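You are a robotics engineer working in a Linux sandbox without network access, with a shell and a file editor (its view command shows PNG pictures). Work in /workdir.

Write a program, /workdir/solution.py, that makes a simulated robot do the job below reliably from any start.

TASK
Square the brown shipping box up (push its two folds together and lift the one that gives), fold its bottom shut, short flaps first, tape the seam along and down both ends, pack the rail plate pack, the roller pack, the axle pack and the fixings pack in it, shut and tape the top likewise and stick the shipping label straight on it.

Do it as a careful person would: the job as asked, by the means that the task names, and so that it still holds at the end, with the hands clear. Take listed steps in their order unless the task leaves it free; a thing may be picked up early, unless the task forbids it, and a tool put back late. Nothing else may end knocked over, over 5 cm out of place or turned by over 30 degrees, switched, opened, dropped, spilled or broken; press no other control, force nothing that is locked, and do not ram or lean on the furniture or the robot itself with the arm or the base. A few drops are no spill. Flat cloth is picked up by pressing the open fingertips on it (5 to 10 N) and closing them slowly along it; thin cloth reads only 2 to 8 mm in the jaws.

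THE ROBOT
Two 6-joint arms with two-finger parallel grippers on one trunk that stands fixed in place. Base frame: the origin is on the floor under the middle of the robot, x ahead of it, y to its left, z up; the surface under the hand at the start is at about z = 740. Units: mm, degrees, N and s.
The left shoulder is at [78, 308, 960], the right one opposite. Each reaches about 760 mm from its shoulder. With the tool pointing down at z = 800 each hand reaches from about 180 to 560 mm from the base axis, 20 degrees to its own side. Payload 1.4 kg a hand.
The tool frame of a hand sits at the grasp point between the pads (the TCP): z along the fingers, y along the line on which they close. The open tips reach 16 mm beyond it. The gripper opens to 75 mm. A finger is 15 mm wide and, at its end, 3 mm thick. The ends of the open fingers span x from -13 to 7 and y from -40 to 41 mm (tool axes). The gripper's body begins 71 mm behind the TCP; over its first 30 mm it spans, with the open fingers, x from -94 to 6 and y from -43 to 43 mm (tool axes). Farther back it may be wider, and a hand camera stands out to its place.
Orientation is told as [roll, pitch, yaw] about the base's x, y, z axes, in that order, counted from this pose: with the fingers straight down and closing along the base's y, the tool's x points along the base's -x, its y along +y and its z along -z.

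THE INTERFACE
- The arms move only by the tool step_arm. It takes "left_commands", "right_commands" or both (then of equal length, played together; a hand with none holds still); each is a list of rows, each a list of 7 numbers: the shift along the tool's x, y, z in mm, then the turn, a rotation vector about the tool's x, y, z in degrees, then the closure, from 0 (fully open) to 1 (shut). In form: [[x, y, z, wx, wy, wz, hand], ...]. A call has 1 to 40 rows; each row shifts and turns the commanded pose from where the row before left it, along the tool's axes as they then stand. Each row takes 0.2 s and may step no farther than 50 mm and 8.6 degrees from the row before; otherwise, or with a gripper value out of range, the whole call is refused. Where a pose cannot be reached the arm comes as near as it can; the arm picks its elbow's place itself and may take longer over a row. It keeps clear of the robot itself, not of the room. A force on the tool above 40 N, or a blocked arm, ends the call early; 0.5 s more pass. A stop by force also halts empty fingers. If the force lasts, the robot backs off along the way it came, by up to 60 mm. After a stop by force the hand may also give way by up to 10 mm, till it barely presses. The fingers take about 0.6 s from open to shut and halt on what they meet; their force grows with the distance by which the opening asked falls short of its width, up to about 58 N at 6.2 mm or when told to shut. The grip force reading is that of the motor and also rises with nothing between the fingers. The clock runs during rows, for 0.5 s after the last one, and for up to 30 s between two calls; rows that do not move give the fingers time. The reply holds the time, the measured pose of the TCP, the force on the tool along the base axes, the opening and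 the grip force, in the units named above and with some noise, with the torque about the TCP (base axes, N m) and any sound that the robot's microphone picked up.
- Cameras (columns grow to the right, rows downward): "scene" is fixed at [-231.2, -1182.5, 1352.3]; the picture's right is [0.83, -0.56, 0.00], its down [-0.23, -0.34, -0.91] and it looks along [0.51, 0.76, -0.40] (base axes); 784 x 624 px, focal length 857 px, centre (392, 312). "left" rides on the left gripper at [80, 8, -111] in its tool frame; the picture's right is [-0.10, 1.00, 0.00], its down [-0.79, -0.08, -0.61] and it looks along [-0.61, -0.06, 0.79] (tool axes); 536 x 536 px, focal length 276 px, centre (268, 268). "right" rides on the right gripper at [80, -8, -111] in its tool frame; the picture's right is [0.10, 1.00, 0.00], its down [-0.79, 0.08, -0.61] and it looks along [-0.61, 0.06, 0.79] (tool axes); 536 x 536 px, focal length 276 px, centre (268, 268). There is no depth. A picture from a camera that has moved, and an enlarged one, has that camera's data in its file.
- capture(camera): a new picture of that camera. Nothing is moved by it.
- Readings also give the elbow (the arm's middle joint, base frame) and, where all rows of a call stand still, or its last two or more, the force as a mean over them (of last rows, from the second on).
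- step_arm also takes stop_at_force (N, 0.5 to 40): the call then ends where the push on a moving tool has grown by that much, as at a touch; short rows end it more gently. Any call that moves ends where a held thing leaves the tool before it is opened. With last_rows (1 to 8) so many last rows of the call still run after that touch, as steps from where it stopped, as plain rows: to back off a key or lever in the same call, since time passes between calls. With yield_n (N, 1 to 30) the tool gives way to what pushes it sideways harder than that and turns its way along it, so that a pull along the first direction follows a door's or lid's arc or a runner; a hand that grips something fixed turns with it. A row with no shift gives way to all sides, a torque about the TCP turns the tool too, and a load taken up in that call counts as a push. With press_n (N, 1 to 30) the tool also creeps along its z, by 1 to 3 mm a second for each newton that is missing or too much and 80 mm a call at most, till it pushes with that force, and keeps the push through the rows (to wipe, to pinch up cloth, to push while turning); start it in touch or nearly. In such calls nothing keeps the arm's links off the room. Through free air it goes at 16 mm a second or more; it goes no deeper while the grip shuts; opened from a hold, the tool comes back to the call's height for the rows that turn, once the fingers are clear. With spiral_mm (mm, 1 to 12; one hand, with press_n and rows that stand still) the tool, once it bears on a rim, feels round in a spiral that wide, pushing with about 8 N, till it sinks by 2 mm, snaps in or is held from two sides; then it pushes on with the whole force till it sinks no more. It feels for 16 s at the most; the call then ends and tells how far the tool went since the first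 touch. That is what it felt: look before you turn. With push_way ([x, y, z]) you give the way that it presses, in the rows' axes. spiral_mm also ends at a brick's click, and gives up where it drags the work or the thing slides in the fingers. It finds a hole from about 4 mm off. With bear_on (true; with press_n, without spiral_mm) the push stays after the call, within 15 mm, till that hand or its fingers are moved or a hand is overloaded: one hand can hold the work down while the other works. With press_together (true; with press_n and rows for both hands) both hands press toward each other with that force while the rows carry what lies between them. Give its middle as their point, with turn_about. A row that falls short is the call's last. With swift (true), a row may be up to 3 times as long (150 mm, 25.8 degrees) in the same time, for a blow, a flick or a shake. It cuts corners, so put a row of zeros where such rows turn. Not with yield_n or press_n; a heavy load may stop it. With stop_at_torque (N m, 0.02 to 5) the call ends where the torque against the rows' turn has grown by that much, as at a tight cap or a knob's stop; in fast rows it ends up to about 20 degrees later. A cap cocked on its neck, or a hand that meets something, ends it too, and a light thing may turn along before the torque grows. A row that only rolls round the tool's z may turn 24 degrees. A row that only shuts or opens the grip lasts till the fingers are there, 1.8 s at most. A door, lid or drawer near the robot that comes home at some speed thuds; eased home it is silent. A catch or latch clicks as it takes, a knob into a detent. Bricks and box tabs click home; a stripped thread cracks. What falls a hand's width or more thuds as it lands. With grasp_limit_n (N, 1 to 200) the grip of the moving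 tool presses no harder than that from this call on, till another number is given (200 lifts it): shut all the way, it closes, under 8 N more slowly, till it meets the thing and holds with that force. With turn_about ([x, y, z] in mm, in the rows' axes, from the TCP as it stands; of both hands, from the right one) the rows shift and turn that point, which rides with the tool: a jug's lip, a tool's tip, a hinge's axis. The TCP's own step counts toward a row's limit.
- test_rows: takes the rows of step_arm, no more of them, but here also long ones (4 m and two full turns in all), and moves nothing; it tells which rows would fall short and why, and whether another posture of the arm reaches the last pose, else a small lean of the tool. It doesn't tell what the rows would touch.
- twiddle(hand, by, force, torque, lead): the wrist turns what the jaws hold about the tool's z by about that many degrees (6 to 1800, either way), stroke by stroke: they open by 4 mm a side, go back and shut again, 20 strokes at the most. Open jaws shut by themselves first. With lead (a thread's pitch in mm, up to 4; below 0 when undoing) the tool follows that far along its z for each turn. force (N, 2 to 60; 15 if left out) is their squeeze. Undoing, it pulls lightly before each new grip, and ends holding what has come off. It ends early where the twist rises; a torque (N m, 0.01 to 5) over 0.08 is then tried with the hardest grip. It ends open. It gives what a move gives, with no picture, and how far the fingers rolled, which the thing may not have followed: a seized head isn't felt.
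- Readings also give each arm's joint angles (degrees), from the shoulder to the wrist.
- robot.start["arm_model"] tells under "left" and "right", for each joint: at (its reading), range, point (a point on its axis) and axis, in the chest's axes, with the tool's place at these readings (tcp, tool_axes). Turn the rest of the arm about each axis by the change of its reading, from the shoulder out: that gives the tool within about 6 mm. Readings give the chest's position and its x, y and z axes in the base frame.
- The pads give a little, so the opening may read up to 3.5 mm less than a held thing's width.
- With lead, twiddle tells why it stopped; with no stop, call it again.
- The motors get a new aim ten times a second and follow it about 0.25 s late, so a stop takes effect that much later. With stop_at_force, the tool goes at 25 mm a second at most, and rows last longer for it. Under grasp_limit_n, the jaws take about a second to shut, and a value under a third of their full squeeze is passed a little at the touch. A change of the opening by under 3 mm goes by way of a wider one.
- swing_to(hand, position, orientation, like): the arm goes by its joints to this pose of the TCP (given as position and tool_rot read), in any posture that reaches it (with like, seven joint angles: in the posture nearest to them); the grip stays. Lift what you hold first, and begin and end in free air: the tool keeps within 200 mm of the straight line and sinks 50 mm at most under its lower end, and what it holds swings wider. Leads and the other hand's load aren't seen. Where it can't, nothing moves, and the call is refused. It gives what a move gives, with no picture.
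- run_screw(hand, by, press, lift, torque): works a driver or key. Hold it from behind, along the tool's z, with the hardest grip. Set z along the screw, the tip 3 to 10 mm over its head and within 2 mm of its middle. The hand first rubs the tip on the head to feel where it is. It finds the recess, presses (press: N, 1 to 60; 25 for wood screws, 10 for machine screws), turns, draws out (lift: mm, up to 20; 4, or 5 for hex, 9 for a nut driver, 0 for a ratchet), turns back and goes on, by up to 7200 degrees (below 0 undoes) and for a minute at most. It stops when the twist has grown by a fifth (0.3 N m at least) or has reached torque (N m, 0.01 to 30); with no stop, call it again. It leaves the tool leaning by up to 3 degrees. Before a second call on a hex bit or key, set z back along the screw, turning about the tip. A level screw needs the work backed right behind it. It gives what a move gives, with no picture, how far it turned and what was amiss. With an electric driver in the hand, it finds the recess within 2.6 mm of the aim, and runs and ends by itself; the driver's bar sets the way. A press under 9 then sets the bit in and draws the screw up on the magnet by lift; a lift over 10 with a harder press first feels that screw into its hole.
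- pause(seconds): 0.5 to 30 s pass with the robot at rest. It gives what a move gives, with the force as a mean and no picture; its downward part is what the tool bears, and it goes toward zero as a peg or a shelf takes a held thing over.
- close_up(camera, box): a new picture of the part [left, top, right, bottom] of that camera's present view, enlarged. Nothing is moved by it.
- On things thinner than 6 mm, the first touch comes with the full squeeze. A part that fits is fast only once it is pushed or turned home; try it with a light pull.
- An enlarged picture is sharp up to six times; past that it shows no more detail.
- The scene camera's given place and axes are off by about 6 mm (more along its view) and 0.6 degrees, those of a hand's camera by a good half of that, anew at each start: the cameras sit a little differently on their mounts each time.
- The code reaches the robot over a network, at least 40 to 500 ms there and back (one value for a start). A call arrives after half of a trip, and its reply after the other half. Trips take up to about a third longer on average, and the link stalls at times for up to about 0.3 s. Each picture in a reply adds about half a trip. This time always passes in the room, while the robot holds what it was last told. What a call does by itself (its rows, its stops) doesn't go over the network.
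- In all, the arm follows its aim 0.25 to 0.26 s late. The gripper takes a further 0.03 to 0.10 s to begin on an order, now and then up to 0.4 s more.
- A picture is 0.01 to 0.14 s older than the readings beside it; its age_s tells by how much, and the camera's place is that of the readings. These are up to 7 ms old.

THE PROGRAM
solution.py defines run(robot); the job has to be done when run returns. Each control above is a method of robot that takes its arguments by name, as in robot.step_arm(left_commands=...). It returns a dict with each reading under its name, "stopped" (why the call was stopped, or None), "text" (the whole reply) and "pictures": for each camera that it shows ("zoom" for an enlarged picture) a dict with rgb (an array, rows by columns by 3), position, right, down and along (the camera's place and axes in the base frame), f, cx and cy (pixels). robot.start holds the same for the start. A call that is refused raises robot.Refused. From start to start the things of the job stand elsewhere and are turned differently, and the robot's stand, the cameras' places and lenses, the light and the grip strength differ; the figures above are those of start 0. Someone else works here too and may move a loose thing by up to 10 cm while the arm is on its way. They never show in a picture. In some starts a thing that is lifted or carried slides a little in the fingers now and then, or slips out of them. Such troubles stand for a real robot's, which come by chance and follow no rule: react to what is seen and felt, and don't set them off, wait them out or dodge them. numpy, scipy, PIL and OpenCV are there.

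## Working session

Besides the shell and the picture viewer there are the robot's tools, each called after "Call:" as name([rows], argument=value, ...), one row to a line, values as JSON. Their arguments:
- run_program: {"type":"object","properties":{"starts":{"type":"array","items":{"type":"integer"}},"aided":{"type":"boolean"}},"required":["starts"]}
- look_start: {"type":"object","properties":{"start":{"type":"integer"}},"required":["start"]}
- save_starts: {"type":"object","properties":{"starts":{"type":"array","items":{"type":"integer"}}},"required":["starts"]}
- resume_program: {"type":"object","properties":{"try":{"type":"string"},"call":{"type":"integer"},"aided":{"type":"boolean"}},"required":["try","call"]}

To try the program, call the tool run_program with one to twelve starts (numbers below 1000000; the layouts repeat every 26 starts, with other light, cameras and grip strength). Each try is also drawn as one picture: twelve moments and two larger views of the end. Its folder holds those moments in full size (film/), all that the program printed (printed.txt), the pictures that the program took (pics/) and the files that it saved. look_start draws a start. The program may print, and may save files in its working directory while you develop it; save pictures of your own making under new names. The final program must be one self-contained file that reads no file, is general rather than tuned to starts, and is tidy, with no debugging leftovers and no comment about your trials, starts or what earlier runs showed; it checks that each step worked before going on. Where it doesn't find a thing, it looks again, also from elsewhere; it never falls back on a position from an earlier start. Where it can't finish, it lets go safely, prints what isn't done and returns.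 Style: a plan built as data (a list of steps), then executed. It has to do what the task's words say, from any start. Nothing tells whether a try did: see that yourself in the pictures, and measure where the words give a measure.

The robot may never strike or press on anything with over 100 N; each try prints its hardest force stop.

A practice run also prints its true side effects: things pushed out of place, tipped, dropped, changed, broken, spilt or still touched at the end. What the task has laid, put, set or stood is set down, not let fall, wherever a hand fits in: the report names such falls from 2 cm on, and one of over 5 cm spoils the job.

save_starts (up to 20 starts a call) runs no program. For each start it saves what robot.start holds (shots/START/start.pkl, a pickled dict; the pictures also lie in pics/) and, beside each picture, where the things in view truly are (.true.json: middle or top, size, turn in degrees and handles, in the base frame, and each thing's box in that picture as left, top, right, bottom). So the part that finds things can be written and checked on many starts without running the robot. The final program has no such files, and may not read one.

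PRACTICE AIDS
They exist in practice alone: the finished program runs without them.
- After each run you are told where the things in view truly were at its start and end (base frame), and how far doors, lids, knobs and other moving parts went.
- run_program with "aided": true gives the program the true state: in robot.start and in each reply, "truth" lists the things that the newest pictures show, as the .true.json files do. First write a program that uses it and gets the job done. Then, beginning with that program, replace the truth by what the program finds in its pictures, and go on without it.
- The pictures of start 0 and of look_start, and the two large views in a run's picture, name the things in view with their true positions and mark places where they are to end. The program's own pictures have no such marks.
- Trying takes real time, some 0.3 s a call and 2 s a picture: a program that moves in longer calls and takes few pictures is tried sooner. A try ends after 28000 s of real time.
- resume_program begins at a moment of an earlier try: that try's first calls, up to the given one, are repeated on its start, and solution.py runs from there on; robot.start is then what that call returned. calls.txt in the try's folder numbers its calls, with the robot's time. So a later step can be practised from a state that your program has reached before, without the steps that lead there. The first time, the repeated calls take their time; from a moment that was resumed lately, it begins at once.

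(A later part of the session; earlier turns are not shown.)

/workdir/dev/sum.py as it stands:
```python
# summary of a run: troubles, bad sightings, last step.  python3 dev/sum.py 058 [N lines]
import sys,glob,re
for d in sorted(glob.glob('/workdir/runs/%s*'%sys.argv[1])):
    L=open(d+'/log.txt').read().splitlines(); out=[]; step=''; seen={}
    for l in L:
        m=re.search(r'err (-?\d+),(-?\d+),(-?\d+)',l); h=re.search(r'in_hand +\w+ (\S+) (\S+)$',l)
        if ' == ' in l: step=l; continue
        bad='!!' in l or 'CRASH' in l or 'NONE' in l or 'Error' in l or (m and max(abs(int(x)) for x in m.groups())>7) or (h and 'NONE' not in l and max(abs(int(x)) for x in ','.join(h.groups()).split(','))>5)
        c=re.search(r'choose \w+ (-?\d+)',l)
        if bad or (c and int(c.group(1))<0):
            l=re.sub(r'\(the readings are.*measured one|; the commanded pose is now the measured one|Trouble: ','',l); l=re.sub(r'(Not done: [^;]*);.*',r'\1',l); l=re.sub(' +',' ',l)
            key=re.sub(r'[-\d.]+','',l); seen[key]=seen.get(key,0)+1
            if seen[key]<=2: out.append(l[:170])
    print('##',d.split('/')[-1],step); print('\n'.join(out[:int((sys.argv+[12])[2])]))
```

```bash
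cd /workdir && cat src/g_find.py | sed -n 1,125p; cat src/j_packs.py
```

```text
# ---------------------------------------------------------------- finding the things

RING = np.array([(cos(angle), sin(angle), 0) for angle in range(0, 360, 15)])
GUN_RED = [HUB + 36.2 * RING, vec(-226, 36, 0) + CUBE * (64, 9.5, 15.5)]  # its hub and its handle
GUN_ROLL = np.vstack([HUB * (1, 1, side) + 53 * RING for side in (1, -1)])
# How it may lie after a fall, from the point of the table under its handle's middle.
GUN_UPSIDE_DOWN = pose((226, -36, GUN_HEIGHT - 2)) @ GUN_OVER
GUN_ON_EDGE = pose(33 * EZ, turn(EY, -21.5) @ turn(EX, -90)) @ pose((226, -36, 0))
SHADOWS = block(np.eye(4), (0, -1500, TABLE - 8), (1500, 1500, TABLE + 8))  # so near the table the box's outline is not to be trusted


def fit_on_table(pictures, colour, solids, guesses, blocks, reaches=(14, 7, 4, 3), least=0.45):
    """Shifts and turns frames on their level till the solids in them fit the pictures.

    Gives the best, with a liking for upright ones, or None if none fits."""
    best = None
    for guess in (guess for guess in guesses if guess is not None):

        def placed(numbers, frame=guess):
            return pose(frame[:3, 3] + (*numbers[:2], 0), turn(EZ, numbers[2]) @ frame[:3, :3])

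        liking = 0.8 + 0.2 * abs(guess[2, 2])
        if least > 0.86 * liking:
            break
        numbers, borne, unsure = fit(pictures, colour, lambda numbers: [apply(placed(numbers), solid) for solid in solids],
                                     (0, 0, 0), (15, 15, 15), reaches, blocks)
        if borne * liking > least and max(unsure) < 7:
            best, least = placed(numbers), borne * liking
    return best


def find_in_hand(picture, colour, solids, grip):
    """The tool's pose in the frame of what it holds, which may have slid or swung between the pads; None if that is not there."""
    tool = picture.camera @ inverse(MOUNTS[picture.arm.side] @ small_pose(picture.arm.errors[12:]))

    def shape(six):
        return [apply(tool @ small_pose(six) @ inverse(grip), solid) for solid in solids]

    fits = [fit([picture], colour, shape, (0, 0, 0, 0, swing, 0), (8, 1, 4, 1, 10, 1), (16, 8, 4, 3)) for swing in (0, -25, 25)]
    six, borne, _ = max(fits, key=lambda found: found[1] - abs(found[0][4]) / 300)
    return grip @ inverse(small_pose(six)) if borne > 0.45 else None


def find_flat(pictures, blocks, last):
    return fit_on_table(pictures, "card", flat_shape((0, 0, 0)) - TABLE * EZ, (last, spot_flat(pictures)), blocks, least=0.65)


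def find_pack(pictures, name, blocks, last, area):
    """Finds a pack that lies flat or on its side."""

    def guesses():
        yield last
        for roll in (0, 90):
            half = np.abs(turn(EX, roll) @ PACKS[name]) / 2
            view = np.fmin(*(top_view(pictures, lambda picture: picture.filled(name), share * half[2], blocks) for share in (0.3, 1.7)))
            frame = match(view, [(*-half[:2], *half[:2])], [(*-half[:2] - 20, *half[:2] + 20)], range(0, 180, 10), area)
            yield from (frame @ pose(half[2] * EZ, turn(EZ, yaw) @ turn(EX, roll)) for yaw in (0, 35, -35, 70, -70))

    return fit_on_table(pictures, name, [CUBE * PACKS[name] / 2], guesses(), blocks, (20, 12, 6, 4, 3))


def colour_share(pictures, colour, points, blocks):
    """The share of some points that have a colour where the pictures show them."""
    seen = [sample(picture.mask(colour), picture.project(points)[0])[picture.sees(points, blocks)] for picture in pictures]
    return np.concatenate([[0], *seen]).mean()


def find_gun(pictures, blocks, last, area):
    """Finds the gun by its red hub and handle or, as it may have fallen any way up, by its handle and by where its roll is."""
    red, reaches = top_view(pictures, lambda picture: picture.mask("gun"), 48, blocks), (20, 12, 6, 4, 3)
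    lasts = [] if last is None else [last]
    frame = match(red, [(49, -2, 103, 52), (-110, -12, 18, 12)], [(20, -30, 132, 78), (-130, -40, 30, 40)], range(-180, 180, 8), area)
    gun = fit_on_table(pictures, "gun", GUN_RED, filter(face_up, [*lasts, frame @ pose((180, -36, GUN_HEIGHT))]), blocks, reaches, 0.65)
    if gun is not None and colour_share(pictures, "gun", apply(gun, HUB + 25 * RING), blocks) > 0.3:
        return gun

    def merit(gun):
        return np.prod([fit(pictures, colour, lambda shift: [apply(gun, solid) + shift], np.zeros(3), (3, 3, 3), (6, 3), blocks)[1]
                        for colour, solid in (("gun", GUN_RED[1]), ("tape", GUN_ROLL))])

    frame = match(red, [(-55, -9, 0, 9), (0, -9, 55, 9)], [(-75, -40, 75, 40)], range(0, 180, 6), area)
    guesses = lasts + [frame @ pose(rot=turn(EZ, yaw)) @ rest for rest in (GUN_UPSIDE_DOWN, GUN_ON_EDGE) for yaw in (0, 180)]
    guns = [gun for gun in (fit_on_table(pictures, "gun", GUN_RED[1:], [guess], blocks, (32, *reaches)) for guess in guesses) if gun is not None]
    guns += [gun @ GUN_OVER for gun in guns if abs(gun[2, 2]) > 0.9]
    return max([(0.22, None)] + [(merit(gun), gun) for gun in guns], key=lambda pair: pair[0])[1]


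def fit_box(pictures, box, blocks):
    """The box, with its skew and half-open flaps, that fits the pictures near a guess, and the share of its outline that they bear out."""
    ajar = [name for name, angle in box.upper.items() if 5 < angle < 85]

    def state(numbers):
        return Box(flat_pose(*numbers[:2], TABLE, numbers[2]), box.turns, {**box.upper, **dict(zip(ajar, numbers[4:]))}, box.lower, numbers[3])

    guess = vec(*place_of(box.frame), box.skew, *(box.upper[name] for name in ajar))
    spread = (30, 30, 10, 1 if box.turns else 8, *(10 if box.upper[name] > 15 else 2 for name in ajar))
    fits = []
    for reaches in ((16, 10, 5, 3), (50, 32, 20, 10, 5, 3)):
        if not fits or fits[0][1] < 0.85 or max(fits[0][2][:3]) > 4:
            fits.append(fit(pictures, "card", lambda numbers: corners(state(numbers).blocks()), guess, spread, reaches, [*blocks, SHADOWS]))
    numbers, borne, unsure = max(fits, key=lambda found: found[1])
    doubt = unsure ** 2 / (unsure ** 2 + 16 + (numbers - guess) ** 2 / 4)
    expected = borne > 0.9 and norm((numbers - guess)[:3]) < 12
    return state(numbers + doubt * (guess - numbers)), borne * (max(unsure[:3]) < (20 if expected else 10))


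def find_box(pictures, guesses, blocks):
    """Tries some guesses, the likeliest first, where they are and then wherever the pictures show most card."""

    def tried(guess, frame):
        box, borne = fit_box(pictures, guess.moved(frame), blocks)
        return borne - 0.15 * strayed(guess.frame, box.frame, 30, 10) - 0.04 * (guess is not guesses[0]), box

    def spot(guess):
        half = np.abs(apply(inverse(guess.frame), np.vstack(corners(guess.blocks())))).max(axis=0)[:2]
        view = np.minimum(*(top_view(pictures, lambda picture: picture.mask("card"), share * guess.height, blocks) for share in (0.2, 1.8)))
        return match(view, [(*-half, *half)], [(*-half - 30, *half + 30)], place_of(guess.frame)[2] + np.arange(-40, 41, 8))

    flats, others = [guess for guess in guesses if guess.skew > 85], [guess for guess in guesses if guess.skew <= 85]
    found = [(0.53, None)] + [tried(guess, guess.frame) for guess in others]
    if max(merit for merit, _ in found) < 0.65:
        base = find_flat(pictures, blocks, flats[0].base) if flats else None
        if base is not None:
            return tube(base, 0)
        found += [tried(guess, spot(guess)) for guess in others]
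# ---------------------------------------------------------------- the packs
# They wait on the left, clear of the work, and go into the middle of the box in two stacks, which leaves the short flaps room to bend.
# The long pack lies toward one end, so that the flap at the other can be bent past it.

STACKS = {"rail plate": (25, 27, None), "roller": (0, -27, None), "axle": (0, -27, "roller"), "fixings": (0, 27, "rail plate")}
WAITING_LINE, HOVER = 150.0, 52.0
DEPTHS = (1, 0.8, 0.6, 0.3, 0.15)


def pack_grip(name, flip, tilt, shift=0.0, lean=0.0):
    """The tool's pose, in a pack's frame, when it holds the pack across its width."""
    tips = (shift, 0, 8 + 26 * abs(sin(lean)) - PACKS[name][2] / 2)
    return pose(rot=turn(EZ, 180 * flip)) @ tip_at(tips, turn(EX, lean) @ turn(EY, -tilt) @ TOOL_DOWN)


def pack_load(name, grip):
    length, _, height = PACKS[name]
    return Load(name, grip, 1.2, balls=[(x * (length - height) / 2, y, 0, height / 2) for x in (-1, -0.5, 0, 0.5, 1) for y in (-8, 8)])


def squared(grip):
    """What becomes of a leaning grip when the jaws have turned the pack square to them."""
    return pose(grip[:3, 3], tool_axes(grip[:3, 2] * (1, 0, 1), EY * grip[1, 1]))


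def above(tool, up=HOVER):
    """A pose from which the fingers come down to another without straying along the line on which they close."""
    return shifted(tool, up * (EZ - tool[2, 1] * tool[:3, 1]))


def pick_cases(scene, name, tool):
    return [(each, scene.blocks(name)) for each in (tool, above(tool))]


def any_grip(job, name):
    """An arm and a grip with which a pack can be taken where it lies, and the room that they have."""
    frame, found = job.scene.packs[name], []
    for arm in job.rig.arms:
        for flip in (0, 1):
            numbers, room = best_posture(arm, lambda *numbers: pick_cases(job.scene, name, frame @ pack_grip(name, flip, *numbers)),
                                         [(-15, 8, 48), (-8, 0, 8), (-12, 0, 12)], PACKS[name][1] + 20, tries=40)
            found.append((arm, pack_grip(name, flip, *numbers), room))
    return max(found, key=lambda way: way[2] + 25 * (way[0] is job.rig.left))


def take_pack(job, name, arm, grip):
    rig, scene = job.rig, job.scene
    last, width = scene.packs[name], PACKS[name][1]
    rig.travel(arm, above(last @ grip), scene.blocks(), width + 24)
    if strayed(last, see_pack(job, name, roam=False), 15, 12):
        raise Trouble("the %s pack is no longer where it was" % name)
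    tool = scene.packs[name] @ grip
    arm.opening = max(width + vec(24, 18, 12), key=lambda opening: min(5, clearances(arm.shape(tool, opening)[0][:12], scene.blocks(name, "table")).min()))
    rig.move({arm: above(tool, 32)}, rest=1)
    rig.move({arm: rig.settle(arm, above(tool, 32)) @ tool}, rest=1)
    if abs(rig.grip(arm, 45) + 2 - width) > 6:
        raise Trouble("the fingers have missed the %s pack" % name)
    along, _, up = (inverse(scene.packs[name]) @ rig.at(arm))[:3, 3]
    arm.load = pack_load(name, squared(pose((along, grip[1, 3], up), grip[:3, :3])))
    rig.move({arm: above(tool)}, rest=1)


def check_pack_in_hand(job, arm):
    name = arm.load.name
    grip = find_in_hand(job.eyes.shoot(arm), name, [CUBE * PACKS[name] / 2], arm.load.grip)
    if grip is None:
        raise Trouble("the %s pack has slipped" % name)
    if strayed(grip, arm.load.grip, 14, 8):
        raise Trouble("the %s pack has turned in the fingers" % name)
    arm.load = pack_load(name, grip)


def release_pack(job, arm, place):
    """Sets the pack down at a place just under it."""
    rig, width = job.rig, PACKS[arm.load.name][1]
    tool = place @ arm.load.grip
    rig.move({arm: shifted(tool, 10 * EZ)}, rest=1)
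    tool = rig.settle(arm, shifted(tool, 10 * EZ)) @ tool
    rig.move({arm: shifted(tool, -2 * EZ)}, speed=60, rest=1)
    arm.load = Load()
    rig.move({arm: tool})
    rig.jaws(arm, width + 11)


def lay_flat(job, name):
    """Tips a pack over if it has come to lie on its side."""
    rig, scene = job.rig, job.scene
    last, (_, high, wide) = scene.packs[name], PACKS[name]
    if abs(last[2, 2]) > 0.5:
        return

    def tipping(angle, back, flip, way, tilt, lean):
        edge = flat_pose(*last[:2, 3], TABLE + angle / 20, heading(last[:3, 0]) + 180 * flip) @ pose(way * wide / 2 * EY, turn(EX, -way * angle))
        return edge @ tip_at((0, -way * wide / 2, high - 18), turn(EX, way * lean) @ turn(EY, -tilt) @ TOOL_DOWN) @ pose(-back * EZ)

    def plan(arm, *manner):
        posture, room = best_posture(arm, lambda *posture: [(tipping(*stage, *manner, *posture), scene.blocks(name)) for stage in itertools.product((48, 0), (0, HOVER))],
                                     [(-15, 8, 45), (0, 0, 8)], wide + 20, tries=40)
        return room, arm, (*manner, *posture)

    room, arm, manner = max((plan(*each) for each in itertools.product(rig.arms, (0, 1), (1, -1))), key=lambda found: found[0])
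    if room < -4:
        raise Trouble("no hand can tip the %s pack over" % name)
    make_way(job, arm)
    rig.travel(arm, tipping(0, HOVER, *manner), scene.blocks(), wide + 24)
    if strayed(last, see_pack(job, name, roam=False), 8, 8):
        raise Trouble("the %s pack is no longer where it was" % name)
    rig.move({arm: tipping(0, 0, *manner)}, rest=1)
    rig.grip(arm, 20)
    rig.move({arm: [tipping(angle, 0, *manner) for angle in (16, 32, 48)]}, rest=1)
    rig.jaws(arm, wide + 20)
    rig.move({arm: tipping(48, HOVER, *manner)}, speed=40, rest=1)
    if abs(see_pack(job, name)[2, 2]) < 0.5:
        raise Trouble("the %s pack still lies on its side" % name)


def waiting_place(job, name, arm, grip):
    """The free place farthest from the work where an arm can put a pack, and the left one can take it again."""
    scene, left = job.scene, job.rig.left

    def needs(frame, half):
        fingers = [(x, side * (half[1] + 12), 0, 9) for x in (-14, 0, 14) for side in (-1, 1)]
        return moved_balls(frame, np.vstack([speckle((np.eye(4), half * (1, 1, 0))) + (0, 0, 0, 7), fingers]))

    half, blocks, places = PACKS[name] / 2, scene.blocks(name, "table"), []
    others = np.vstack([(0, 0, 0, 0)] + [needs(frame, PACKS[other] / 2) for other, frame in scene.packs.items() if other != name])
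    for x, y, skew in itertools.product(range(240, 600, 14), range(0, int(scene.left_edge) - 25, 14), (0, -20, 20, -45, 45)):
        out = vec(x, y) - ARM_BASE["left"][:2]
        place = flat_pose(x, y, TABLE + half[2], heading(out) + skew)
        outline = apply(place, CUBE * half)
        if norm(out) > 265 and outline[:, 0].min() > scene.front_edge + 12 and outline[:, 1].max() < scene.left_edge - 14:
            places.append((min(outline[:, 1].min(), WAITING_LINE + 15) + 0.08 * min(y, 390) - 0.08 * abs(norm(out) - 330) - 0.2 * abs(skew), place))
    for _, place in sorted(places, key=lambda pair: -pair[0]):
        if min(clearances(others, [(place, half)]).min(), clearances(needs(place, half), blocks).min()) > 2:
            for turned in (place, place @ pose(rot=turn(EZ, 180))):
                if min(posture_room(each, pick_cases(scene, name, tool), 70) for each, tool in ((arm, turned @ grip), (left, place @ pack_grip(name, 0, 14)))) > 6:
                    return turned
    raise Trouble("there is no free place for the %s pack" % name)


def set_pack_aside(job, name):
    rig, scene = job.rig, job.scene
    lay_flat(job, name)
    arm, grip, room = any_grip(job, name)
    if room < -4:
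        raise Trouble("no hand can take the %s pack" % name)
    place = waiting_place(job, name, arm, squared(grip))
    make_way(job, arm)
    take_pack(job, name, arm, grip)
    rig.travel(arm, above(place @ arm.load.grip), scene.blocks(name))
    scene.packs[name] = place
    check_pack_in_hand(job, arm)
    release_pack(job, arm, place)
    rig.move({arm: above(rig.aim[arm])}, rest=1)
    see_pack(job, name)


def clear_work_place(job):
    """Moves the packs that lie where the box and the hands will have to go, and the others too if they take up too much room."""
    scene, moves = job.scene, dict.fromkeys(PACKS, 0)

    def in_the_way(name):
        return apply(scene.packs[name], CUBE * PACKS[name] / 2)[:, 1].min() < WAITING_LINE - 12

    while any(in_the_way(name) for name in PACKS):
        names = ([name for name in PACKS if in_the_way(name) and moves[name] < 2] or [name for name in PACKS if not moves[name] and any_grip(job, name)[2] > 4]
                 or [name for name in PACKS if in_the_way(name) and moves[name] < 3])
        if not names:
            return
        name = next((name for name in sorted(names, key=moves.get) if any_grip(job, name)[2] > 4), names[0])
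        set_pack_aside(job, name)
        moves[name] += 1


def place_in_box(box, name):
    along, across, under = STACKS[name]
    return box.frame @ pose((along, across, 2 * CARD + PACKS[name][2] / 2 + (PACKS[under][2] if under else 0)))


def plan_lowering(job, name):
    """The grip with which the left hand can reach a pack's place in the box, and the pack's poses on its way there from above (1)."""
    scene, blocks = job.scene, job.scene.blocks(name)

    def lowering(share, lean, lean_x, lean_y):
        place, high = place_in_box(scene.box, name), ramp(share, (0.3, 1), (0, 1))
        rise = TABLE + scene.box.top + FLAP + 28 + PACKS[name][2] / 2 - place[2, 3]
        return place @ pose((0, STACKS[name][1] * ramp(share, (0.2, 0.6), (0, -0.6)), share * rise), from_rotvec((lean + high * (lean_y - lean), high * lean_x, 0)))

    def cases(tilt, shift, *leans):
        return [(lowering(share, *leans) @ pack_grip(name, 0, tilt, shift), blocks) for share in (0, 1, 0.3, 0.65)]

    tilt, shift, *leans = choose(job.rig.left, cases, [(0, 10, 18), (-10, 2, 16), (-10, 0, 10), (-25, 0, 10), (-10, 0, 25)], PACKS[name][1] + 12)
    return pack_grip(name, 0, tilt, shift), lambda share: lowering(share, *leans)


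def leave_in_box(job, lowering):
    rig, left = job.rig, job.rig.left
    name, grip = left.load.name, left.load.grip
    release_pack(job, left, lowering(0))
    job.scene.packs.pop(name, None)
    rig.move({left: [lowering(share) @ grip for share in DEPTHS[::-1]]}, speed=150, rest=1)


def put_in_box(job, name):
    rig, scene, left = job.rig, job.scene, job.rig.left
    if name not in scene.packs:
        return
    lay_flat(job, name)
    grip, lowering = plan_lowering(job, name)

    def room(frame):
        return posture_room(left, pick_cases(scene, name, frame @ grip), PACKS[name][1] + 20)

    def best_way_round():
        return max((scene.packs[name] @ pose(rot=turn(EZ, angle)) for angle in (0, 180)), key=room)

    if room(best_way_round()) < 2:
        set_pack_aside(job, name)
    scene.packs[name] = best_way_round()
    swept = np.vstack([left.shape(lowering(share) @ grip)[0] for share in (0, 1)])
    rig.travel(rig.right, lookout(rig.right, int(between(swept, rig.right.shape(lookout(rig.right, 1))[0]) > 45)), scene.blocks())
    take_pack(job, name, left, grip)
    rig.travel(left, lowering(1) @ left.load.grip, scene.blocks(name))
    check_pack_in_hand(job, left)
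    expect_box(job)
    rig.move({left: [lowering(share) @ left.load.grip for share in DEPTHS]})
    leave_in_box(job, lowering)


def centre_in_box(job, name):
    """Looks for a pack in the box, and shifts it if it is in the way of a short flap."""
    rig, scene, left = job.rig, job.scene, job.rig.left
    grip, lowering = plan_lowering(job, name)
    if strayed(rig.aim[left], lowering(1) @ grip, 30, 15):
        rig.travel(left, lowering(1) @ grip, scene.blocks(), PACKS[name][1] + 11)
    for _ in range(3):
        picture = job.eyes.shoot(left)
        place = place_in_box(see_box(job, [picture], roam=False), name)
        found = fit_on_table([picture], name, [CUBE * PACKS[name] / 2], [place], scene.blocks("table"), (20, 12, 6, 4, 3), least=0.3)
        if found is None or strayed(place, found, 25, 10):
            floor = apply(scene.box.frame, [(u, v, 25) for u in range(-116, 117, 4) for v in range(-80, 81, 4)])
            if sample(picture.mask(name) * (picture.rgb @ COLOURS[name][4] > 35), picture.project(floor)[0]).sum() < 15:
                raise Trouble("the %s pack is not in the box" % name)
            return
        if abs((inverse(place) @ found)[0, 3]) < (3 if STACKS[name][2] else 5):
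            return
        rig.move({left: [lowering(share) @ grip for share in (*DEPTHS, 0)]}, rest=1)
        rig.grip(left, 45)
        left.load = pack_load(name, shifted(grip, ((inverse(found) @ rig.at(left))[0, 3] - grip[0, 3]) * EX))
        leave_in_box(job, lowering)
```

```bash
cd /workdir && grep -h -E 'held thing left|has slipped|turned in the fingers' runs/05[7-9]*/log.txt runs/06*/log.txt | sed -E 's/^[0-9]+ !! Trouble: //; s/stopped in row [0-9]+ //; s/; the commanded.*@/ @/' | sort | uniq -c | sort -rn; grep -l '== put_in_box fixings' runs/05[7-9]*/log.txt runs/06*/log.txt | wc -l; grep -c -E 'held thing left' runs/06[0136]*/log.txt | grep -v ':0' | sed 's/runs.//; s/.log.txt//' | tr '\n' ' '; grep -H -E 'held thing left.*(put_in_box|set_pack)' runs/06*/log.txt | cut -c1-90
```

```text
      4 (right hand): the held thing left the tool @tape_seam>roll_tape_on>travel>move
      3 (left hand): the held thing left the tool @put_in_box>travel>move
      2 (right hand): the held thing left the tool @tape_seam>roll_tape_on>roll>move
      2 (right hand): the held thing left the tool @tape_seam>lay_gun_down>travel>move
      2 (left hand): the held thing left the tool @put_in_box>take_pack>move
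      1 the tape gun has turned in the fingers @tape_seam>roll_tape_on>check_gun_in_hand
      1 the fixings pack has turned in the fingers @put_in_box>check_pack_in_hand
      1 the axle pack has turned in the fingers @clear_work_place>set_pack_aside>check_pack_in_hand
      1 (right hand): the held thing left the tool @tape_seam>take_gun>move
      1 (right hand): the held thing left the tool @clear_work_place>set_pack_aside>take_pack>move
      1 (left hand): the held thing left the tool @square_box>clear_work_place>set_pack_aside>travel>move
      1 (left hand): the held thing left the tool @put_in_box>set_pack_aside>travel>move
      1 (left hand): the held thing left the tool @clear_work_place>set_pack_aside>travel>move
      1 (left hand): the held thing left the tool @clear_work_place>set_pack_aside>take_pack>move
27
060_start37:1 060_start38:1 060_start53:2 061_start43:1 061_start44:1 061_start46:1 063_start54:1 063_start55:2 063_start70:2 063_start72:1 063_start93:2 066_start65:1 066_start68:2 runs/060_start38/log.txt:113 !! Trouble: stopped in row 4 (left hand): the held thing left
runs/060_start53/log.txt:672 !! Trouble: stopped in row 4 (left hand): the held thing left
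runs/061_start43/log.txt:727 !! Trouble: stopped in row 1 (left hand): the held thing left
runs/061_start46/log.txt:118 !! Trouble: stopped in row 8 (left hand): the held thing left
runs/063_start55/log.txt:692 !! Trouble: stopped in row 10 (left hand): the held thing lef
runs/063_start55/log.txt:800 !! Trouble: stopped in row 3 (left hand): the held thing left
runs/063_start70/log.txt:154 !! Trouble: stopped in row 4 (right hand): the held thing lef
runs/063_start93/log.txt:1003 !! Trouble: stopped in row 1 (left hand): the held thing lef
runs/066_start65/log.txt:645 !! Trouble: stopped in row 4 (left hand): the held thing left
runs/066_start68/log.txt:839 !! Trouble: stopped in row 6 (left hand): the held thing left
```

```bash
cd /workdir && cat src/n_tape.py
```

```text
# ---------------------------------------------------------------- taping
# Upright, the gun can be worked only with the hand's camera toward its nose; so that the hand can take it that way round,
# it is first turned on the table with the other grip.

ROLLER, TAPE_LEG = 12.0, 49.0


def handle_grip(side, at, tilt):
    return pose((at, 36, 0), tool_axes((sin(tilt), 0, -cos(tilt)), side * EY))


WORKING_GRIP = handle_grip(-1, -190, 10)


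def gun_load(grip):
    return Load("gun", grip, 4.5, (-115, 45, 0), GUN_BALLS)


def handle_up(gun):
    """The frame in which grips are given, for a gun that lies any way up."""
    return max((gun @ pose(36 * EY, turn(EX, angle)) @ pose(-36 * EY) for angle in (0, 90, 180)), key=lambda frame: frame[2, 2])


def expect_gun(job):
    scene, last = job.scene, job.scene.gun
    gun = fit_on_table([job.eyes.shoot(job.rig.right)], "gun", GUN_RED[not face_up(last):], [last], scene.blocks("gun", "table"))
    scene.gun = see_gun(job, roam=False) if gun is None else gun
    if strayed(last, scene.gun, 20, 8):
        raise Trouble("the tape gun is no longer where it was")


def grip_handle(job, grip, force=200):
    rig, scene, right = job.rig, job.scene, job.rig.right
    rig.travel(right, handle_up(scene.gun) @ grip @ pose(-70 * EZ), scene.blocks(), 70)
    expect_gun(job)
    tool = handle_up(scene.gun) @ grip
    rig.move({right: rig.settle(right, tool @ pose(-45 * EZ)) @ tool}, rest=1)
    if not 14 < rig.grip(right, force) < 38:
        raise Trouble("the fingers have missed the tape gun's handle")


def release_handle(job, tool):
    job.rig.jaws(job.rig.right, 70)
    job.rig.move({job.rig.right: tool @ pose(-80 * EZ)}, rest=1)
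    see_gun(job)


def sliding_grip(job, *goals):
    """The grip that suits the gun where it lies and at some goals, and its room."""
    blocks, found = job.scene.blocks("gun"), []
    stages = [(handle_up(gun), pose(-back * EZ)) for back in (0, 75) for gun in (job.scene.gun, *goals)]
    for side, tilts in ((1, (-20, 25, 44)), (-1, (-35, 0, 30))):
        numbers, room = best_posture(job.rig.right, lambda *grip: [(gun @ handle_grip(side, *grip) @ back, blocks) for gun, back in stages],
                                     [(-265, -200, -190 if side > 0 else -225), tilts], 70, tries=50)
        found.append((handle_grip(side, *numbers), room))
    return max(found, key=lambda way: way[1])


def swing_handle_in(job):
    """Pushes the gun round by its handle or its nose, as far as the shut fingertips reach, so that the handle comes toward the robot."""
    rig, scene, right = job.rig, job.scene, job.rig.right
    pivot, blocks = apply(scene.gun, (-120, 52, 0)), scene.blocks()
    away = wrap(heading(scene.gun[:3, 0]) - heading(pivot - ARM_BASE["right"]))

    def pushing(gun, up, *lean):
        tip = apply(gun, point) + up * EZ
        return tip_at(tip, turn(EZ, heading(tip - ARM_BASE["right"])) @ pointing(*lean))

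    for most, point in itertools.product((50, 30, 12), ((-255, 36, 0), (-4, 3, 0))):
        guns = [pose(pivot, turn(EZ, -np.sign(away) * angle)) @ shifted(scene.gun, -pivot) for angle in np.linspace(-20, min(most, abs(away)), 7)]
        stages = [(guns[-1], 0, scene.blocks("gun") + [(guns[-1] @ pose(level(HUB)), vec(46, 46, 25))]), (guns[0], 0, blocks), (guns[0], 70, blocks)]
        lean, room = best_posture(right, lambda *lean: [(pushing(gun, up, *lean), near) for gun, up, near in stages],
                                  [(-10, 25, 65), (-25, 0, 25), (-25, 90, 205)], tries=50)
        if room > 0:
            break
    else:
        raise Trouble("the tape gun is out of reach")
    rig.travel(right, pushing(guns[0], 70, *lean), blocks, 0)
    scene.gun = guns[-1]
    rig.move({right: [pushing(gun, -6, *lean) for gun in (*guns, guns[-2])] + [pushing(guns[-2], 70, *lean)]}, speed=50, rest=1)
    rig.travel(right, lookout(right), scene.blocks())
    see_gun(job, [job.eyes.shoot(arm) for arm in (None, right)])


def slide_gun(job, goal):
    """Slides and turns the gun on the table."""
    rig, scene, right = job.rig, job.scene, job.rig.right
    for _ in range(5):
        if sliding_grip(job)[1] > -4:
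            break
        swing_handle_in(job)
    grip, room = sliding_grip(job, goal)
    if room < -8:
        raise Trouble("the tape gun is out of reach")
    grip_handle(job, grip)
    scene.gun, tool = goal, handle_up(goal) @ grip
    rig.move({right: tool}, rest=2)
    rig.settle(right, tool)
    release_handle(job, tool)


def room_for_gun(scene, gun):
    return clearances(moved_balls(gun, GUN_BALLS), scene.blocks("gun", "table")).min() - 20


def turn_gun_over(job, lane):
    """Lifts the gun by the very end of its handle, so loosely that it swings down, and lays it down the other way up."""
    rig, scene, right = job.rig, job.scene, job.rig.right
    grip = handle_grip(-1, -270, 0)
    grip_handle(job, grip, 12)
    tool, scene.gun = handle_up(scene.gun) @ grip, lane @ flat_pose(582, 13, GUN_HEIGHT, 10)

    def lifting(share):
        return pose(tool[:3, 3] + share * (270 * EZ + 70 * tool[:3, 0]), turn(lane[:3, 1], -15 * share ** 3) @ tool[:3, :3])

    def laying(angle, up=0):
        held = apply(scene.gun @ pose(rot=turn(EY, angle)), grip[:3, 3]) + (up - 20 * (1 - cos(angle))) * EZ
        return pose(held, (scene.gun @ handle_grip(1, 0, 0.6 * angle))[:3, :3])

    rig.move({right: [lifting(share) for share in (0.4, 0.7, 1)]}, rest=3)
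    rig.move({right: laying(85, 45)}, rest=2)
    rig.move({right: [laying(angle) for angle in range(80, -1, -10)]}, rest=1)
    release_handle(job, laying(0))


def right_gun(job):
    """Lays a gun that has fallen back on its plate; there is a free lane for that, out from the arm's base."""
    scene = job.scene
    if face_up(scene.gun):
        return
    lane = first_with_room([flat_pose(*ARM_BASE["right"][:2], TABLE, yaw) for yaw in (-30, -36, -42)],
                           lambda lane: room_for_gun(scene, lane @ flat_pose(585, 107, GUN_HEIGHT, 65) @ GUN_OVER))
    if scene.gun[2, 2] > -0.5:
        slide_gun(job, lane @ pose(420 * EX, turn(EX, 40)) @ pose(25 * EY) @ GUN_ON_EDGE)
    if scene.gun[2, 2] < -0.5:
        slide_gun(job, lane @ flat_pose(585, 107, GUN_HEIGHT, 65) @ GUN_OVER)
    if scene.gun[2, 2] < -0.5:
        turn_gun_over(job, lane)
    if scene.gun[2, 2] < 0.9:
        raise Trouble("the tape gun does not lie on its plate")


def room_to_take(job, gun):
    tool, blocks = gun @ WORKING_GRIP, job.scene.blocks("gun")
    return posture_room(job.rig.right, [(stage, blocks) for stage in (tool, tool @ pose(-70 * EZ), shifted(tool, 90 * EZ))], 70)


def take_gun(job):
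    rig, scene, right = job.rig, job.scene, job.rig.right
    right_gun(job)
    if room_to_take(job, scene.gun) < 4:
        places = sorted(itertools.product(range(365, 486, 20), range(-595, -454, 20), (30, 40, 50, 60)), key=lambda place: norm(vec(*place) - (425, -535, 40)))
        slide_gun(job, first_with_room([flat_pose(x, y, TABLE + GUN_HEIGHT, yaw) @ pose(-WORKING_GRIP[:3, 3]) for x, y, yaw in places if x > scene.front_edge + 30],
                                       lambda gun: room_for_gun(scene, gun), lambda gun: room_to_take(job, gun) - 6))
    grip_handle(job, WORKING_GRIP)
    right.load = gun_load(WORKING_GRIP)
    rig.move({right: shifted(scene.gun @ WORKING_GRIP, 90 * EZ)}, rest=1)


def check_gun_in_hand(job):
    right = job.rig.right
    grip = find_in_hand(job.eyes.shoot(right), "gun", GUN_RED, right.load.grip)
    if grip is None:
        raise Trouble("the tape gun has slipped")
    right.load = gun_load(grip)
    if strayed(grip, WORKING_GRIP, 25, 8):
        raise Trouble("the tape gun has turned in the fingers")


def lay_gun_down(job):
    rig, scene, right = job.rig, job.scene, job.rig.right
    tool = scene.gun @ pose(right.load.grip[:3, 3], WORKING_GRIP[:3, :3])
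    rig.travel(right, shifted(tool, (70 + 3 * gap(right.load.grip, WORKING_GRIP)[1]) * EZ), scene.blocks("gun"))
    rig.move({right: tool}, speed=60, rest=1)
    right.load = Load()
    rig.move({right: tool}, rest=2)
    rig.jaws(right, 70)
    rig.move({right: tool @ pose(-80 * EZ)}, rest=1)
    see_gun(job)


def roller_pose(along, height, tilt):
    """The upright gun's pose in the box's frame."""
    nose, blade = -EZ * cos(tilt) - EX * sin(tilt), EX * cos(tilt) - EZ * sin(tilt)
    return pose((along, 0, height), np.column_stack([nose, blade, np.cross(nose, blade)]))


class Stroke:
    """Leads the gun's roller along the seam's plane and keeps it straight."""

    def __init__(self, job):
        self.rig, self.scene, self.trim = job.rig, job.scene, np.zeros(4)

    def tool(self, along, height, tilt):
        axes = from_rotvec(self.trim[1:]) @ roller_pose(along, height, tilt)[:3, :3]
        return self.scene.box.frame @ pose((along, self.trim[0], height), axes) @ self.rig.right.load.grip

    def roll(self, *stages, also=()):
        """Each stage is a place along the box, a height, a tilt, and the force along the box and upward; tells where the roller is."""
        right, frame, path = self.rig.right, self.scene.box.frame, []
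        gun = inverse(right.load.grip)
        for along, height, tilt, push, lift in stages:
            path.append(right.pressing(self.tool(along, height, tilt), frame[:3, :3] @ (push, 0, lift), gun[:3, 3]))
        self.rig.move({right: path, **dict(also)}, speed=50, spin=20, rest=1)
        asked, got = (inverse(frame) @ tool @ gun for tool in (self.tool(*stages[-1][:3]), self.rig.at(right)))
        askew = to_rotvec(from_rotvec(-self.trim[1:]) @ asked[:3, :3] @ got[:3, :3].T)
        self.trim = np.clip(self.trim * (0.6, 0.85, 0.85, 0.85) + 0.6 * vec(-got[1, 3], *askew), -10, 10)
        return got[:3, 3]


def hold_seam(job):
    """The open left fingers press both long flaps down."""
    rig, box, left = job.rig, job.scene.box, job.rig.left

    def over(height, along, lean):
        return box.frame @ tip_at((along, 0, box.top + height), pointing(lean, 0, -90))

    manner = choose(left, lambda *manner: [(over(75, *manner), job.scene.blocks("gun", "box"))], [(-75, -60, -55), (24, 28, 45)], 70, tries=30)
    rig.travel(left, over(75, *manner), job.scene.blocks("gun"), 70)
    trim = rig.settle(left, over(75, *manner))
    rig.move({left: trim @ over(42, *manner)})
    left.opening = 44
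    rig.move({left: left.pressing(trim @ over(0, *manner), -15 * EZ)}, rest=2)
    box.upper.update(far=90.0, near=90.0)


def gun_tilt(along):
    return ramp(-along, (-130, -15, 125), (10, 5, -54))


def way_off(box):
    """The stages in which the roller leaves the left end wall, so that the tape parts on the blade."""
    wall, low = END_WALL + ROLLER, box.top - TAPE_LEG
    return [(-wall, low, -54), (-wall - 50, low, -35), (-wall - 78, low + 58, -20)]


def pinning_pose(box, height, along, across, *lean):
    return box.frame @ touching(vec(along, across, box.top + height), EZ, pointing(*lean))


def plan_pinning(job, box, tries):
    """Where and how the left hand can hold the box down beside the seam while the gun passes, and its room."""
    stages = [(along, box.top + ROLLER, gun_tilt(along)) for along in (25, -20, -70, -115, -145)] + way_off(box)
    guns = [box.frame @ roller_pose(*stage) for stage in stages]
    swept = np.vstack([balls for gun in guns for balls in (job.rig.right.shape(gun @ WORKING_GRIP, 20)[0], moved_balls(gun, GUN_BALLS))])
    blocks = job.scene.blocks("box", "gun") + box.blocks(far=90, near=90)
    return best_posture(job.rig.left, lambda *pin: [(pinning_pose(box, height, *pin), blocks, swept) for height in (0, 25)],
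                        [(-50, -25, 40), (50, 64, 76), (0, 30, 50), (-48, -30, 0), (-120, -30, 120)], tries=tries)


def roll_tape_on(job):
    """Rolls the tape up the right end wall, along the seam and down the left end wall, and cuts it there."""
    rig, scene, box = job.rig, job.scene, job.scene.box
    left, right = rig.arms
    stroke, blocks = Stroke(job), scene.blocks("box", "gun") + box.blocks(far=90, near=90)
    wall, top, low = END_WALL + ROLLER, box.top + ROLLER, box.top - TAPE_LEG
    pin, room = plan_pinning(job, box, 200)
    if room < -12:
        raise Trouble("the left hand has no room to hold the box")

    def pinning(height):
        return pinning_pose(box, height, *pin)

    hold_seam(job)
    rig.travel(right, stroke.tool(wall + 45, low + 10, 10), blocks)
    check_gun_in_hand(job)
    box = expect_box(job)
    stroke.roll((wall + 15, low, 10, 0, 0))
    check_gun_in_hand(job)
    stroke.roll((wall + 10, low, 10, 0, 0))
    stroke.roll((wall, low, 10, -5, 0))
    job.manages(check_gun_in_hand)
    felt = stroke.roll((wall, top - 40, 10, -5, 0))[0]
    for height in (-17, *range(-5, 40, 6)):
        if stroke.roll((wall, top + height, 10, -5, 0))[0] < felt - 6:
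            break
    else:
        raise Trouble("the roller does not climb the box's edge")
    if stroke.roll((108, top, 10, 0, 0), (108, top, 10, 0, -7))[2] < top - 8:
        raise Trouble("the roller has missed the top of the box")
    for along in (85, 55, 25):
        stroke.roll((along, top, gun_tilt(along), 0, -7))
    rig.move({left: [rig.at(left), shifted(rig.at(left), 30 * EZ)]})
    rig.travel(left, pinning(25), blocks, 0)
    rig.move({left: [pinning(0), left.pressing(pinning(0), -12 * EZ)]}, speed=70)
    job.manages(check_gun_in_hand)
    for along in (-10, -45, -80, -110, -128):
        stroke.roll((along, top, gun_tilt(along), 0, -7))
    for along in (-140, -148, -156, -164):
        if stroke.roll((along, top - 8, -54, 0, -3))[2] < top - 9:
            break
    else:
        raise Trouble("the roller does not get over the box's far end")
    bracing = {left: left.pressing(pinning(0), -16 * EZ - 3.5 * box.frame[:3, 0])}
    too_high = 0.0
    for down, push in ((22, 0), (22, 0), (24, 4.5), (36, 4.5), (TAPE_LEG + 2, 4.5)):
        too_high += stroke.roll((-wall, box.top - down - too_high, -54, push, -push / 4), also=bracing if push else ())[2] - box.top + down
        if too_high > 30:
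            raise Trouble("the roller does not go down the box's far end")
    rig.move({right: [stroke.tool(*stage) for stage in way_off(box)], left: left.pressing(pinning(0), -12 * EZ)})
    rig.move({left: [pinning(0), pinning(25)]})


def taped(pictures, box):
    """Whether pictures show a strip that differs from the card on both its sides, along both halves of the seam and down both ends."""
    stretches = [(box.frame, [(u * end, 0, box.top + 2) for u in range(10, 115, 8)]) for end in (1, -1)]
    stretches += [(box.flap(side, 0), [(CARD + 1, 0, -down) for down in range(4, 30, 3)]) for side in SIDES]

    def shows(picture, frame, line):
        points = apply(frame, [np.add(line, v * EY) for v in (-45, -11, 11, 45)])
        seen = picture.sees(points.reshape(-1, 3), box.blocks(far=90, near=90)).reshape(4, -1).all(axis=0)
        shades = np.log(sample(picture.rgb, picture.project(points)[0]) + 5)
        differs = np.linalg.norm(shades[1:3] - shades[::3].mean(axis=0), axis=2).min(axis=0) > 0.08
        return np.mean(seen & differs) > 0.65

    return all(any(shows(picture, *stretch) for picture in pictures) for stretch in stretches)


def seam_is_taped(job):
    box = job.scene.box
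    pictures = [peer(job, arm, apply(box.frame, (90 * arm.outward, 0, box.top)), arm.outward * box.frame[:3, 0] + 0.8 * EZ) for arm in job.rig.arms]
    box = see_box(job, pictures + [job.eyes.shoot()])
    return any(taped(pictures + more, box) for more in views(job, []))


def tape_seam(job):
    upper = job.scene.box.upper
    if min(upper["far"], upper["near"]) < 35:
        fold_long_flaps(job)
    elif min(upper["far"], upper["near"]) > 80 and seam_is_taped(job):
        return
    take_gun(job)
    roll_tape_on(job)
    lay_gun_down(job)
    if not seam_is_taped(job):
        raise Trouble("the tape does not run along the whole seam and down both ends")


def set_box_askew(job):
    """Puts the box where, and turned so that, one hand can work along its seam while the other holds it."""
    scene, box = job.scene, job.scene.box
    ends = [roller_pose(END_WALL + 60, box.top - TAPE_LEG, 10), *(roller_pose(*stage) for stage in way_off(box)[1:])]
    gun, blocks = np.vstack([moved_balls(end, GUN_BALLS) for end in ends]), scene.blocks("box", "table", "gun")
    carry_box(job, first_with_room(box_places(scene, (380, -150, -57), range(-45, 31, 15), (0, -5, -10, 4)),
                                   lambda place: clearances(moved_balls(place, gun), blocks).min() - 10,
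                                   lambda place: posture_room(job.rig.right, [(place @ end @ WORKING_GRIP, blocks) for end in ends], 20) + 5,
                                   lambda place: carry_stages(scene, box, place, False)[1] - 6,
                                   lambda place: plan_pinning(job, box.moved(place), 50)[1] + 4,
                                   lambda place: plan_carry(job, box, place, False)[2]))
```

```bash
cd /workdir && cat tmp/h6.py; python3 dev/sum.py 066_start17 30 | cut -c1-150; grep -n 'gun' runs/066_start17/log.txt | cut -c1-120 | head -20
```

```text
exec(open('dev/v.py').read())
import builtins
def max(*a,**k):
    if len(a)==1 and isinstance(a[0],list) and isinstance(a[0][0],tuple) and a[0][0][1] is None: print('    ',' '.join('%.2f:%d/z%d'%(m,place_of(g)[2],round(g[2,2])) for m,g in sorted(a[0][1:],key=lambda p:-p[0])[:5]),end='')
    return builtins.max(*a,**k)
for run,ts in (('065_start2',(200,218,223,234,242)),('065_start17',(163,180,273,397,414)),('065_start4',(304,322,331,363)),('063_start72',(680,720)),('057_start39',(432,440,447)),('064_start2',(117,)),('064_start17',(201,210))):
  for t0 in ts:
    for t,n,a in vcalls(run,'find_gun',t0,t0):
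        a=list(a)+[None,True][len(a)-2:]
        if not a[0]: continue
        t1=time.time(); print(run[-2:],t0,len(a[0]),end=''); r=find_gun(*a); print(' ->','NONE' if r is None else I(place_of(r))+' z%.1f'%r[2,2],'%.1f'%(time.time()-t1))
## 066_start17 281 == turn_gun_over (645)
145 gun 3 NONE q0.10/14.8 []
145 gun 3 736,-615,22 err 21,-17,-23 q0.33/2.5
155 gun 1 NONE q0.45/3.9 []
155 !! the tape gun is not to be seen @back>take_gun>slide_gun>grip_handle>expect_gun>see_gun>seek
165 gun 3 734,-609,23 err 20,-14,-22 q0.33/2.5
178 !! the tape gun is not to be seen @back>take_gun>slide_gun>grip_handle>expect_gun>see_gun>seek
281 CRASH Traceback (most recent call last):
TypeError: turn_gun_over() missing 1 required positional argument: 'lane'
5:70   gun 15 841,-555,16  q0.94/1.6
13:116   gun 2 600,-476,40 err 3,1,0 q0.96/2.6
14:145   gun 3 NONE q0.10/14.8 []
15:145   gun 3 736,-615,22 err 21,-17,-23 q0.33/2.5
16:145 gun z 1.0
19:155   gun 1 NONE q0.45/3.9 []
20:155   gun 3 NONE q0.48/4.0 []
21:155 !! Trouble: the tape gun is not to be seen @back>take_gun>slide_gun>grip_handle>expect_gun>see_gun>seek
25:165 == see_gun (371)
26:165   gun 3 734,-609,23 err 20,-14,-22 q0.33/2.5
36:178   gun 1 NONE q0.00/3.0 []
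37:178   gun 3 NONE q0.25/12.2 []
38:178 !! Trouble: the tape gun is not to be seen @back>take_gun>slide_gun>grip_handle>expect_gun>see_gun>seek
42:188 == see_gun (417)
43:188   gun 3 734,-608,23 err 20,-14,-22 q0.32/2.5
53:201   gun 1 NONE q0.43/3.7 []
54:201   gun 3 NONE q0.33/11.9 []
55:201 !! Trouble: the tape gun is not to be seen @back>take_gun>slide_gun>grip_handle>expect_gun>see_gun>seek
59:212 == see_gun (477)
60:212   gun 3 734,-606,24 err 20,-13,-21 q0.32/2.5
```

```bash
cd /workdir && sed -i "s/for run,ts in (/for run,ts in (('066_start17',(145,155,165)),('066_start2',(136,157)),('066_start68',range(425,470)),/" tmp/h6.py && python3 tmp/h6.py 2>&1 | cut -c1-150
```

```text
17 145 3      -> NONE 2.0
17 145 3     0.30:21/z1 0.03:21/z-1 0.00:-176/z0 -> 736,-615,22 z1.0 1.8
17 155 1      -> NONE 1.7
17 155 3      -> NONE 2.0
17 165 3     0.33:22/z1 0.30:21/z1 0.05:22/z-1 0.02:21/z-1 0.00:-175/z0 -> 734,-609,23 z1.0 2.0
t2 136 2     0.15:14/z1 0.01:14/z-1 0.00:-165/z-1 0.00:-178/z0 0.00:-165/z1 -> NONE 1.9
t2 136 3     0.72:27/z0 0.12:16/z1 0.01:16/z-1 0.00:-163/z-1 0.00:-163/z1 -> 663,-523,28 z0.0 2.0
t2 157 1 -> 502,-777,-60 z1.0 1.0
68 432 3     0.74:101/z0 0.00:-103/z-1 0.00:-103/z1 -> 612,-294,102 z0.0 2.1
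t2 200 2     0.09:25/z1 0.02:25/z-1 0.00:-154/z-1 0.00:-154/z1 -> NONE 1.9
t2 200 3     0.69:40/z0 0.12:24/z1 0.10:24/z-1 0.00:-155/z-1 0.00:-155/z1 -> 693,-424,40 z0.0 2.0
t2 218 2     0.82:27/z0 0.02:177/z0 -> 734,-477,27 z0.0 1.8
t2 223 3     0.81:27/z0 -> 732,-475,28 z0.0 1.9
t2 234 1      -> NONE 1.6
t2 234 3      -> NONE 1.9
t2 242 3     0.18:15/z-1 0.15:15/z1 -> NONE 2.3
17 163 3     0.15:35/z1 0.03:35/z-1 0.00:-146/z-1 0.00:-146/z1 -> NONE 2.1
17 180 2     0.35:13/z0 -> 763,-411,13 z0.0 1.8
17 273 2     0.55:-16/z0 0.52:-17/z0 0.00:-178/z-1 0.00:-178/z1 -> 764,-492,-17 z0.0 1.8
17 397 2     0.25:-18/z-1 0.24:-19/z-1 0.01:-18/z1 0.01:-19/z1 0.00:160/z-1 -> 615,-514,-19 z-1.0 2.1
17 414 2     0.39:34/z-1 0.37:34/z-1 0.00:-145/z-1 0.00:34/z1 0.00:34/z1 -> 579,-436,35 z-1.0 1.9
17 414 3     0.19:35/z-1 0.19:34/z-1 0.00:-144/z-1 0.00:34/z1 0.00:35/z1 -> NONE 2.0
t4 304 2     0.31:-20/z-1 0.28:-20/z-1 0.00:-20/z1 0.00:159/z-1 0.00:159/z1 -> 609,-515,-20 z-1.0 2.1
t4 322 2     0.31:35/z-1 0.28:35/z-1 0.00:-144/z-1 0.00:35/z1 0.00:35/z1 -> 575,-437,36 z-1.0 2.0
t4 322 3     0.29:36/z-1 0.28:35/z-1 0.00:-144/z-1 0.00:36/z1 0.00:35/z1 -> 574,-436,36 z-1.0 2.2
t4 331 3     0.50:33/z-1 0.49:33/z-1 0.03:33/z1 0.03:33/z1 0.00:-147/z-1 -> 580,-439,34 z-1.0 2.1
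t4 363 12     0.39:34/z-1 0.38:34/z-1 0.03:34/z1 0.01:34/z1 0.00:-146/z-1 -> 579,-437,34 z-1.0 3.5
72 680 3     0.48:89/z-1 0.00:-93/z-1 0.00:-114/z0 0.00:89/z1 0.00:-93/z1 -> 675,-240,90 z-1.0 2.0
72 680 3     0.46:89/z-1 0.00:-93/z-1 0.00:-114/z0 0.00:89/z1 0.00:-93/z1 -> 675,-240,90 z-1.0 2.3
72 720 12     0.53:90/z-1 0.02:114/z0 0.01:90/z1 0.00:-90/z-1 0.00:-114/z0 -> 675,-240,90 z-1.0 3.9
39 432 3      -> NONE 1.9
39 432 3      -> NONE 1.9
t2 117 3     0.06:35/z1 0.06:35/z1 0.00:35/z-1 0.00:-144/z-1 0.00:35/z-1 -> NONE 2.3
17 201 3     0.00:34/z-1 0.00:34/z-1 0.00:-145/z-1 0.00:34/z1 0.00:34/z1 -> NONE 2.2
17 210 1     0.34:34/z-1 0.34:34/z-1 0.00:-145/z-1 0.00:34/z1 0.00:34/z1 -> 574,-437,35 z-1.0 1.7
17 210 3     0.27:34/z-1 0.25:34/z-1 0.00:-145/z-1 0.00:34/z1 0.00:34/z1 -> 574,-437,35 z-1.0 2.1
```

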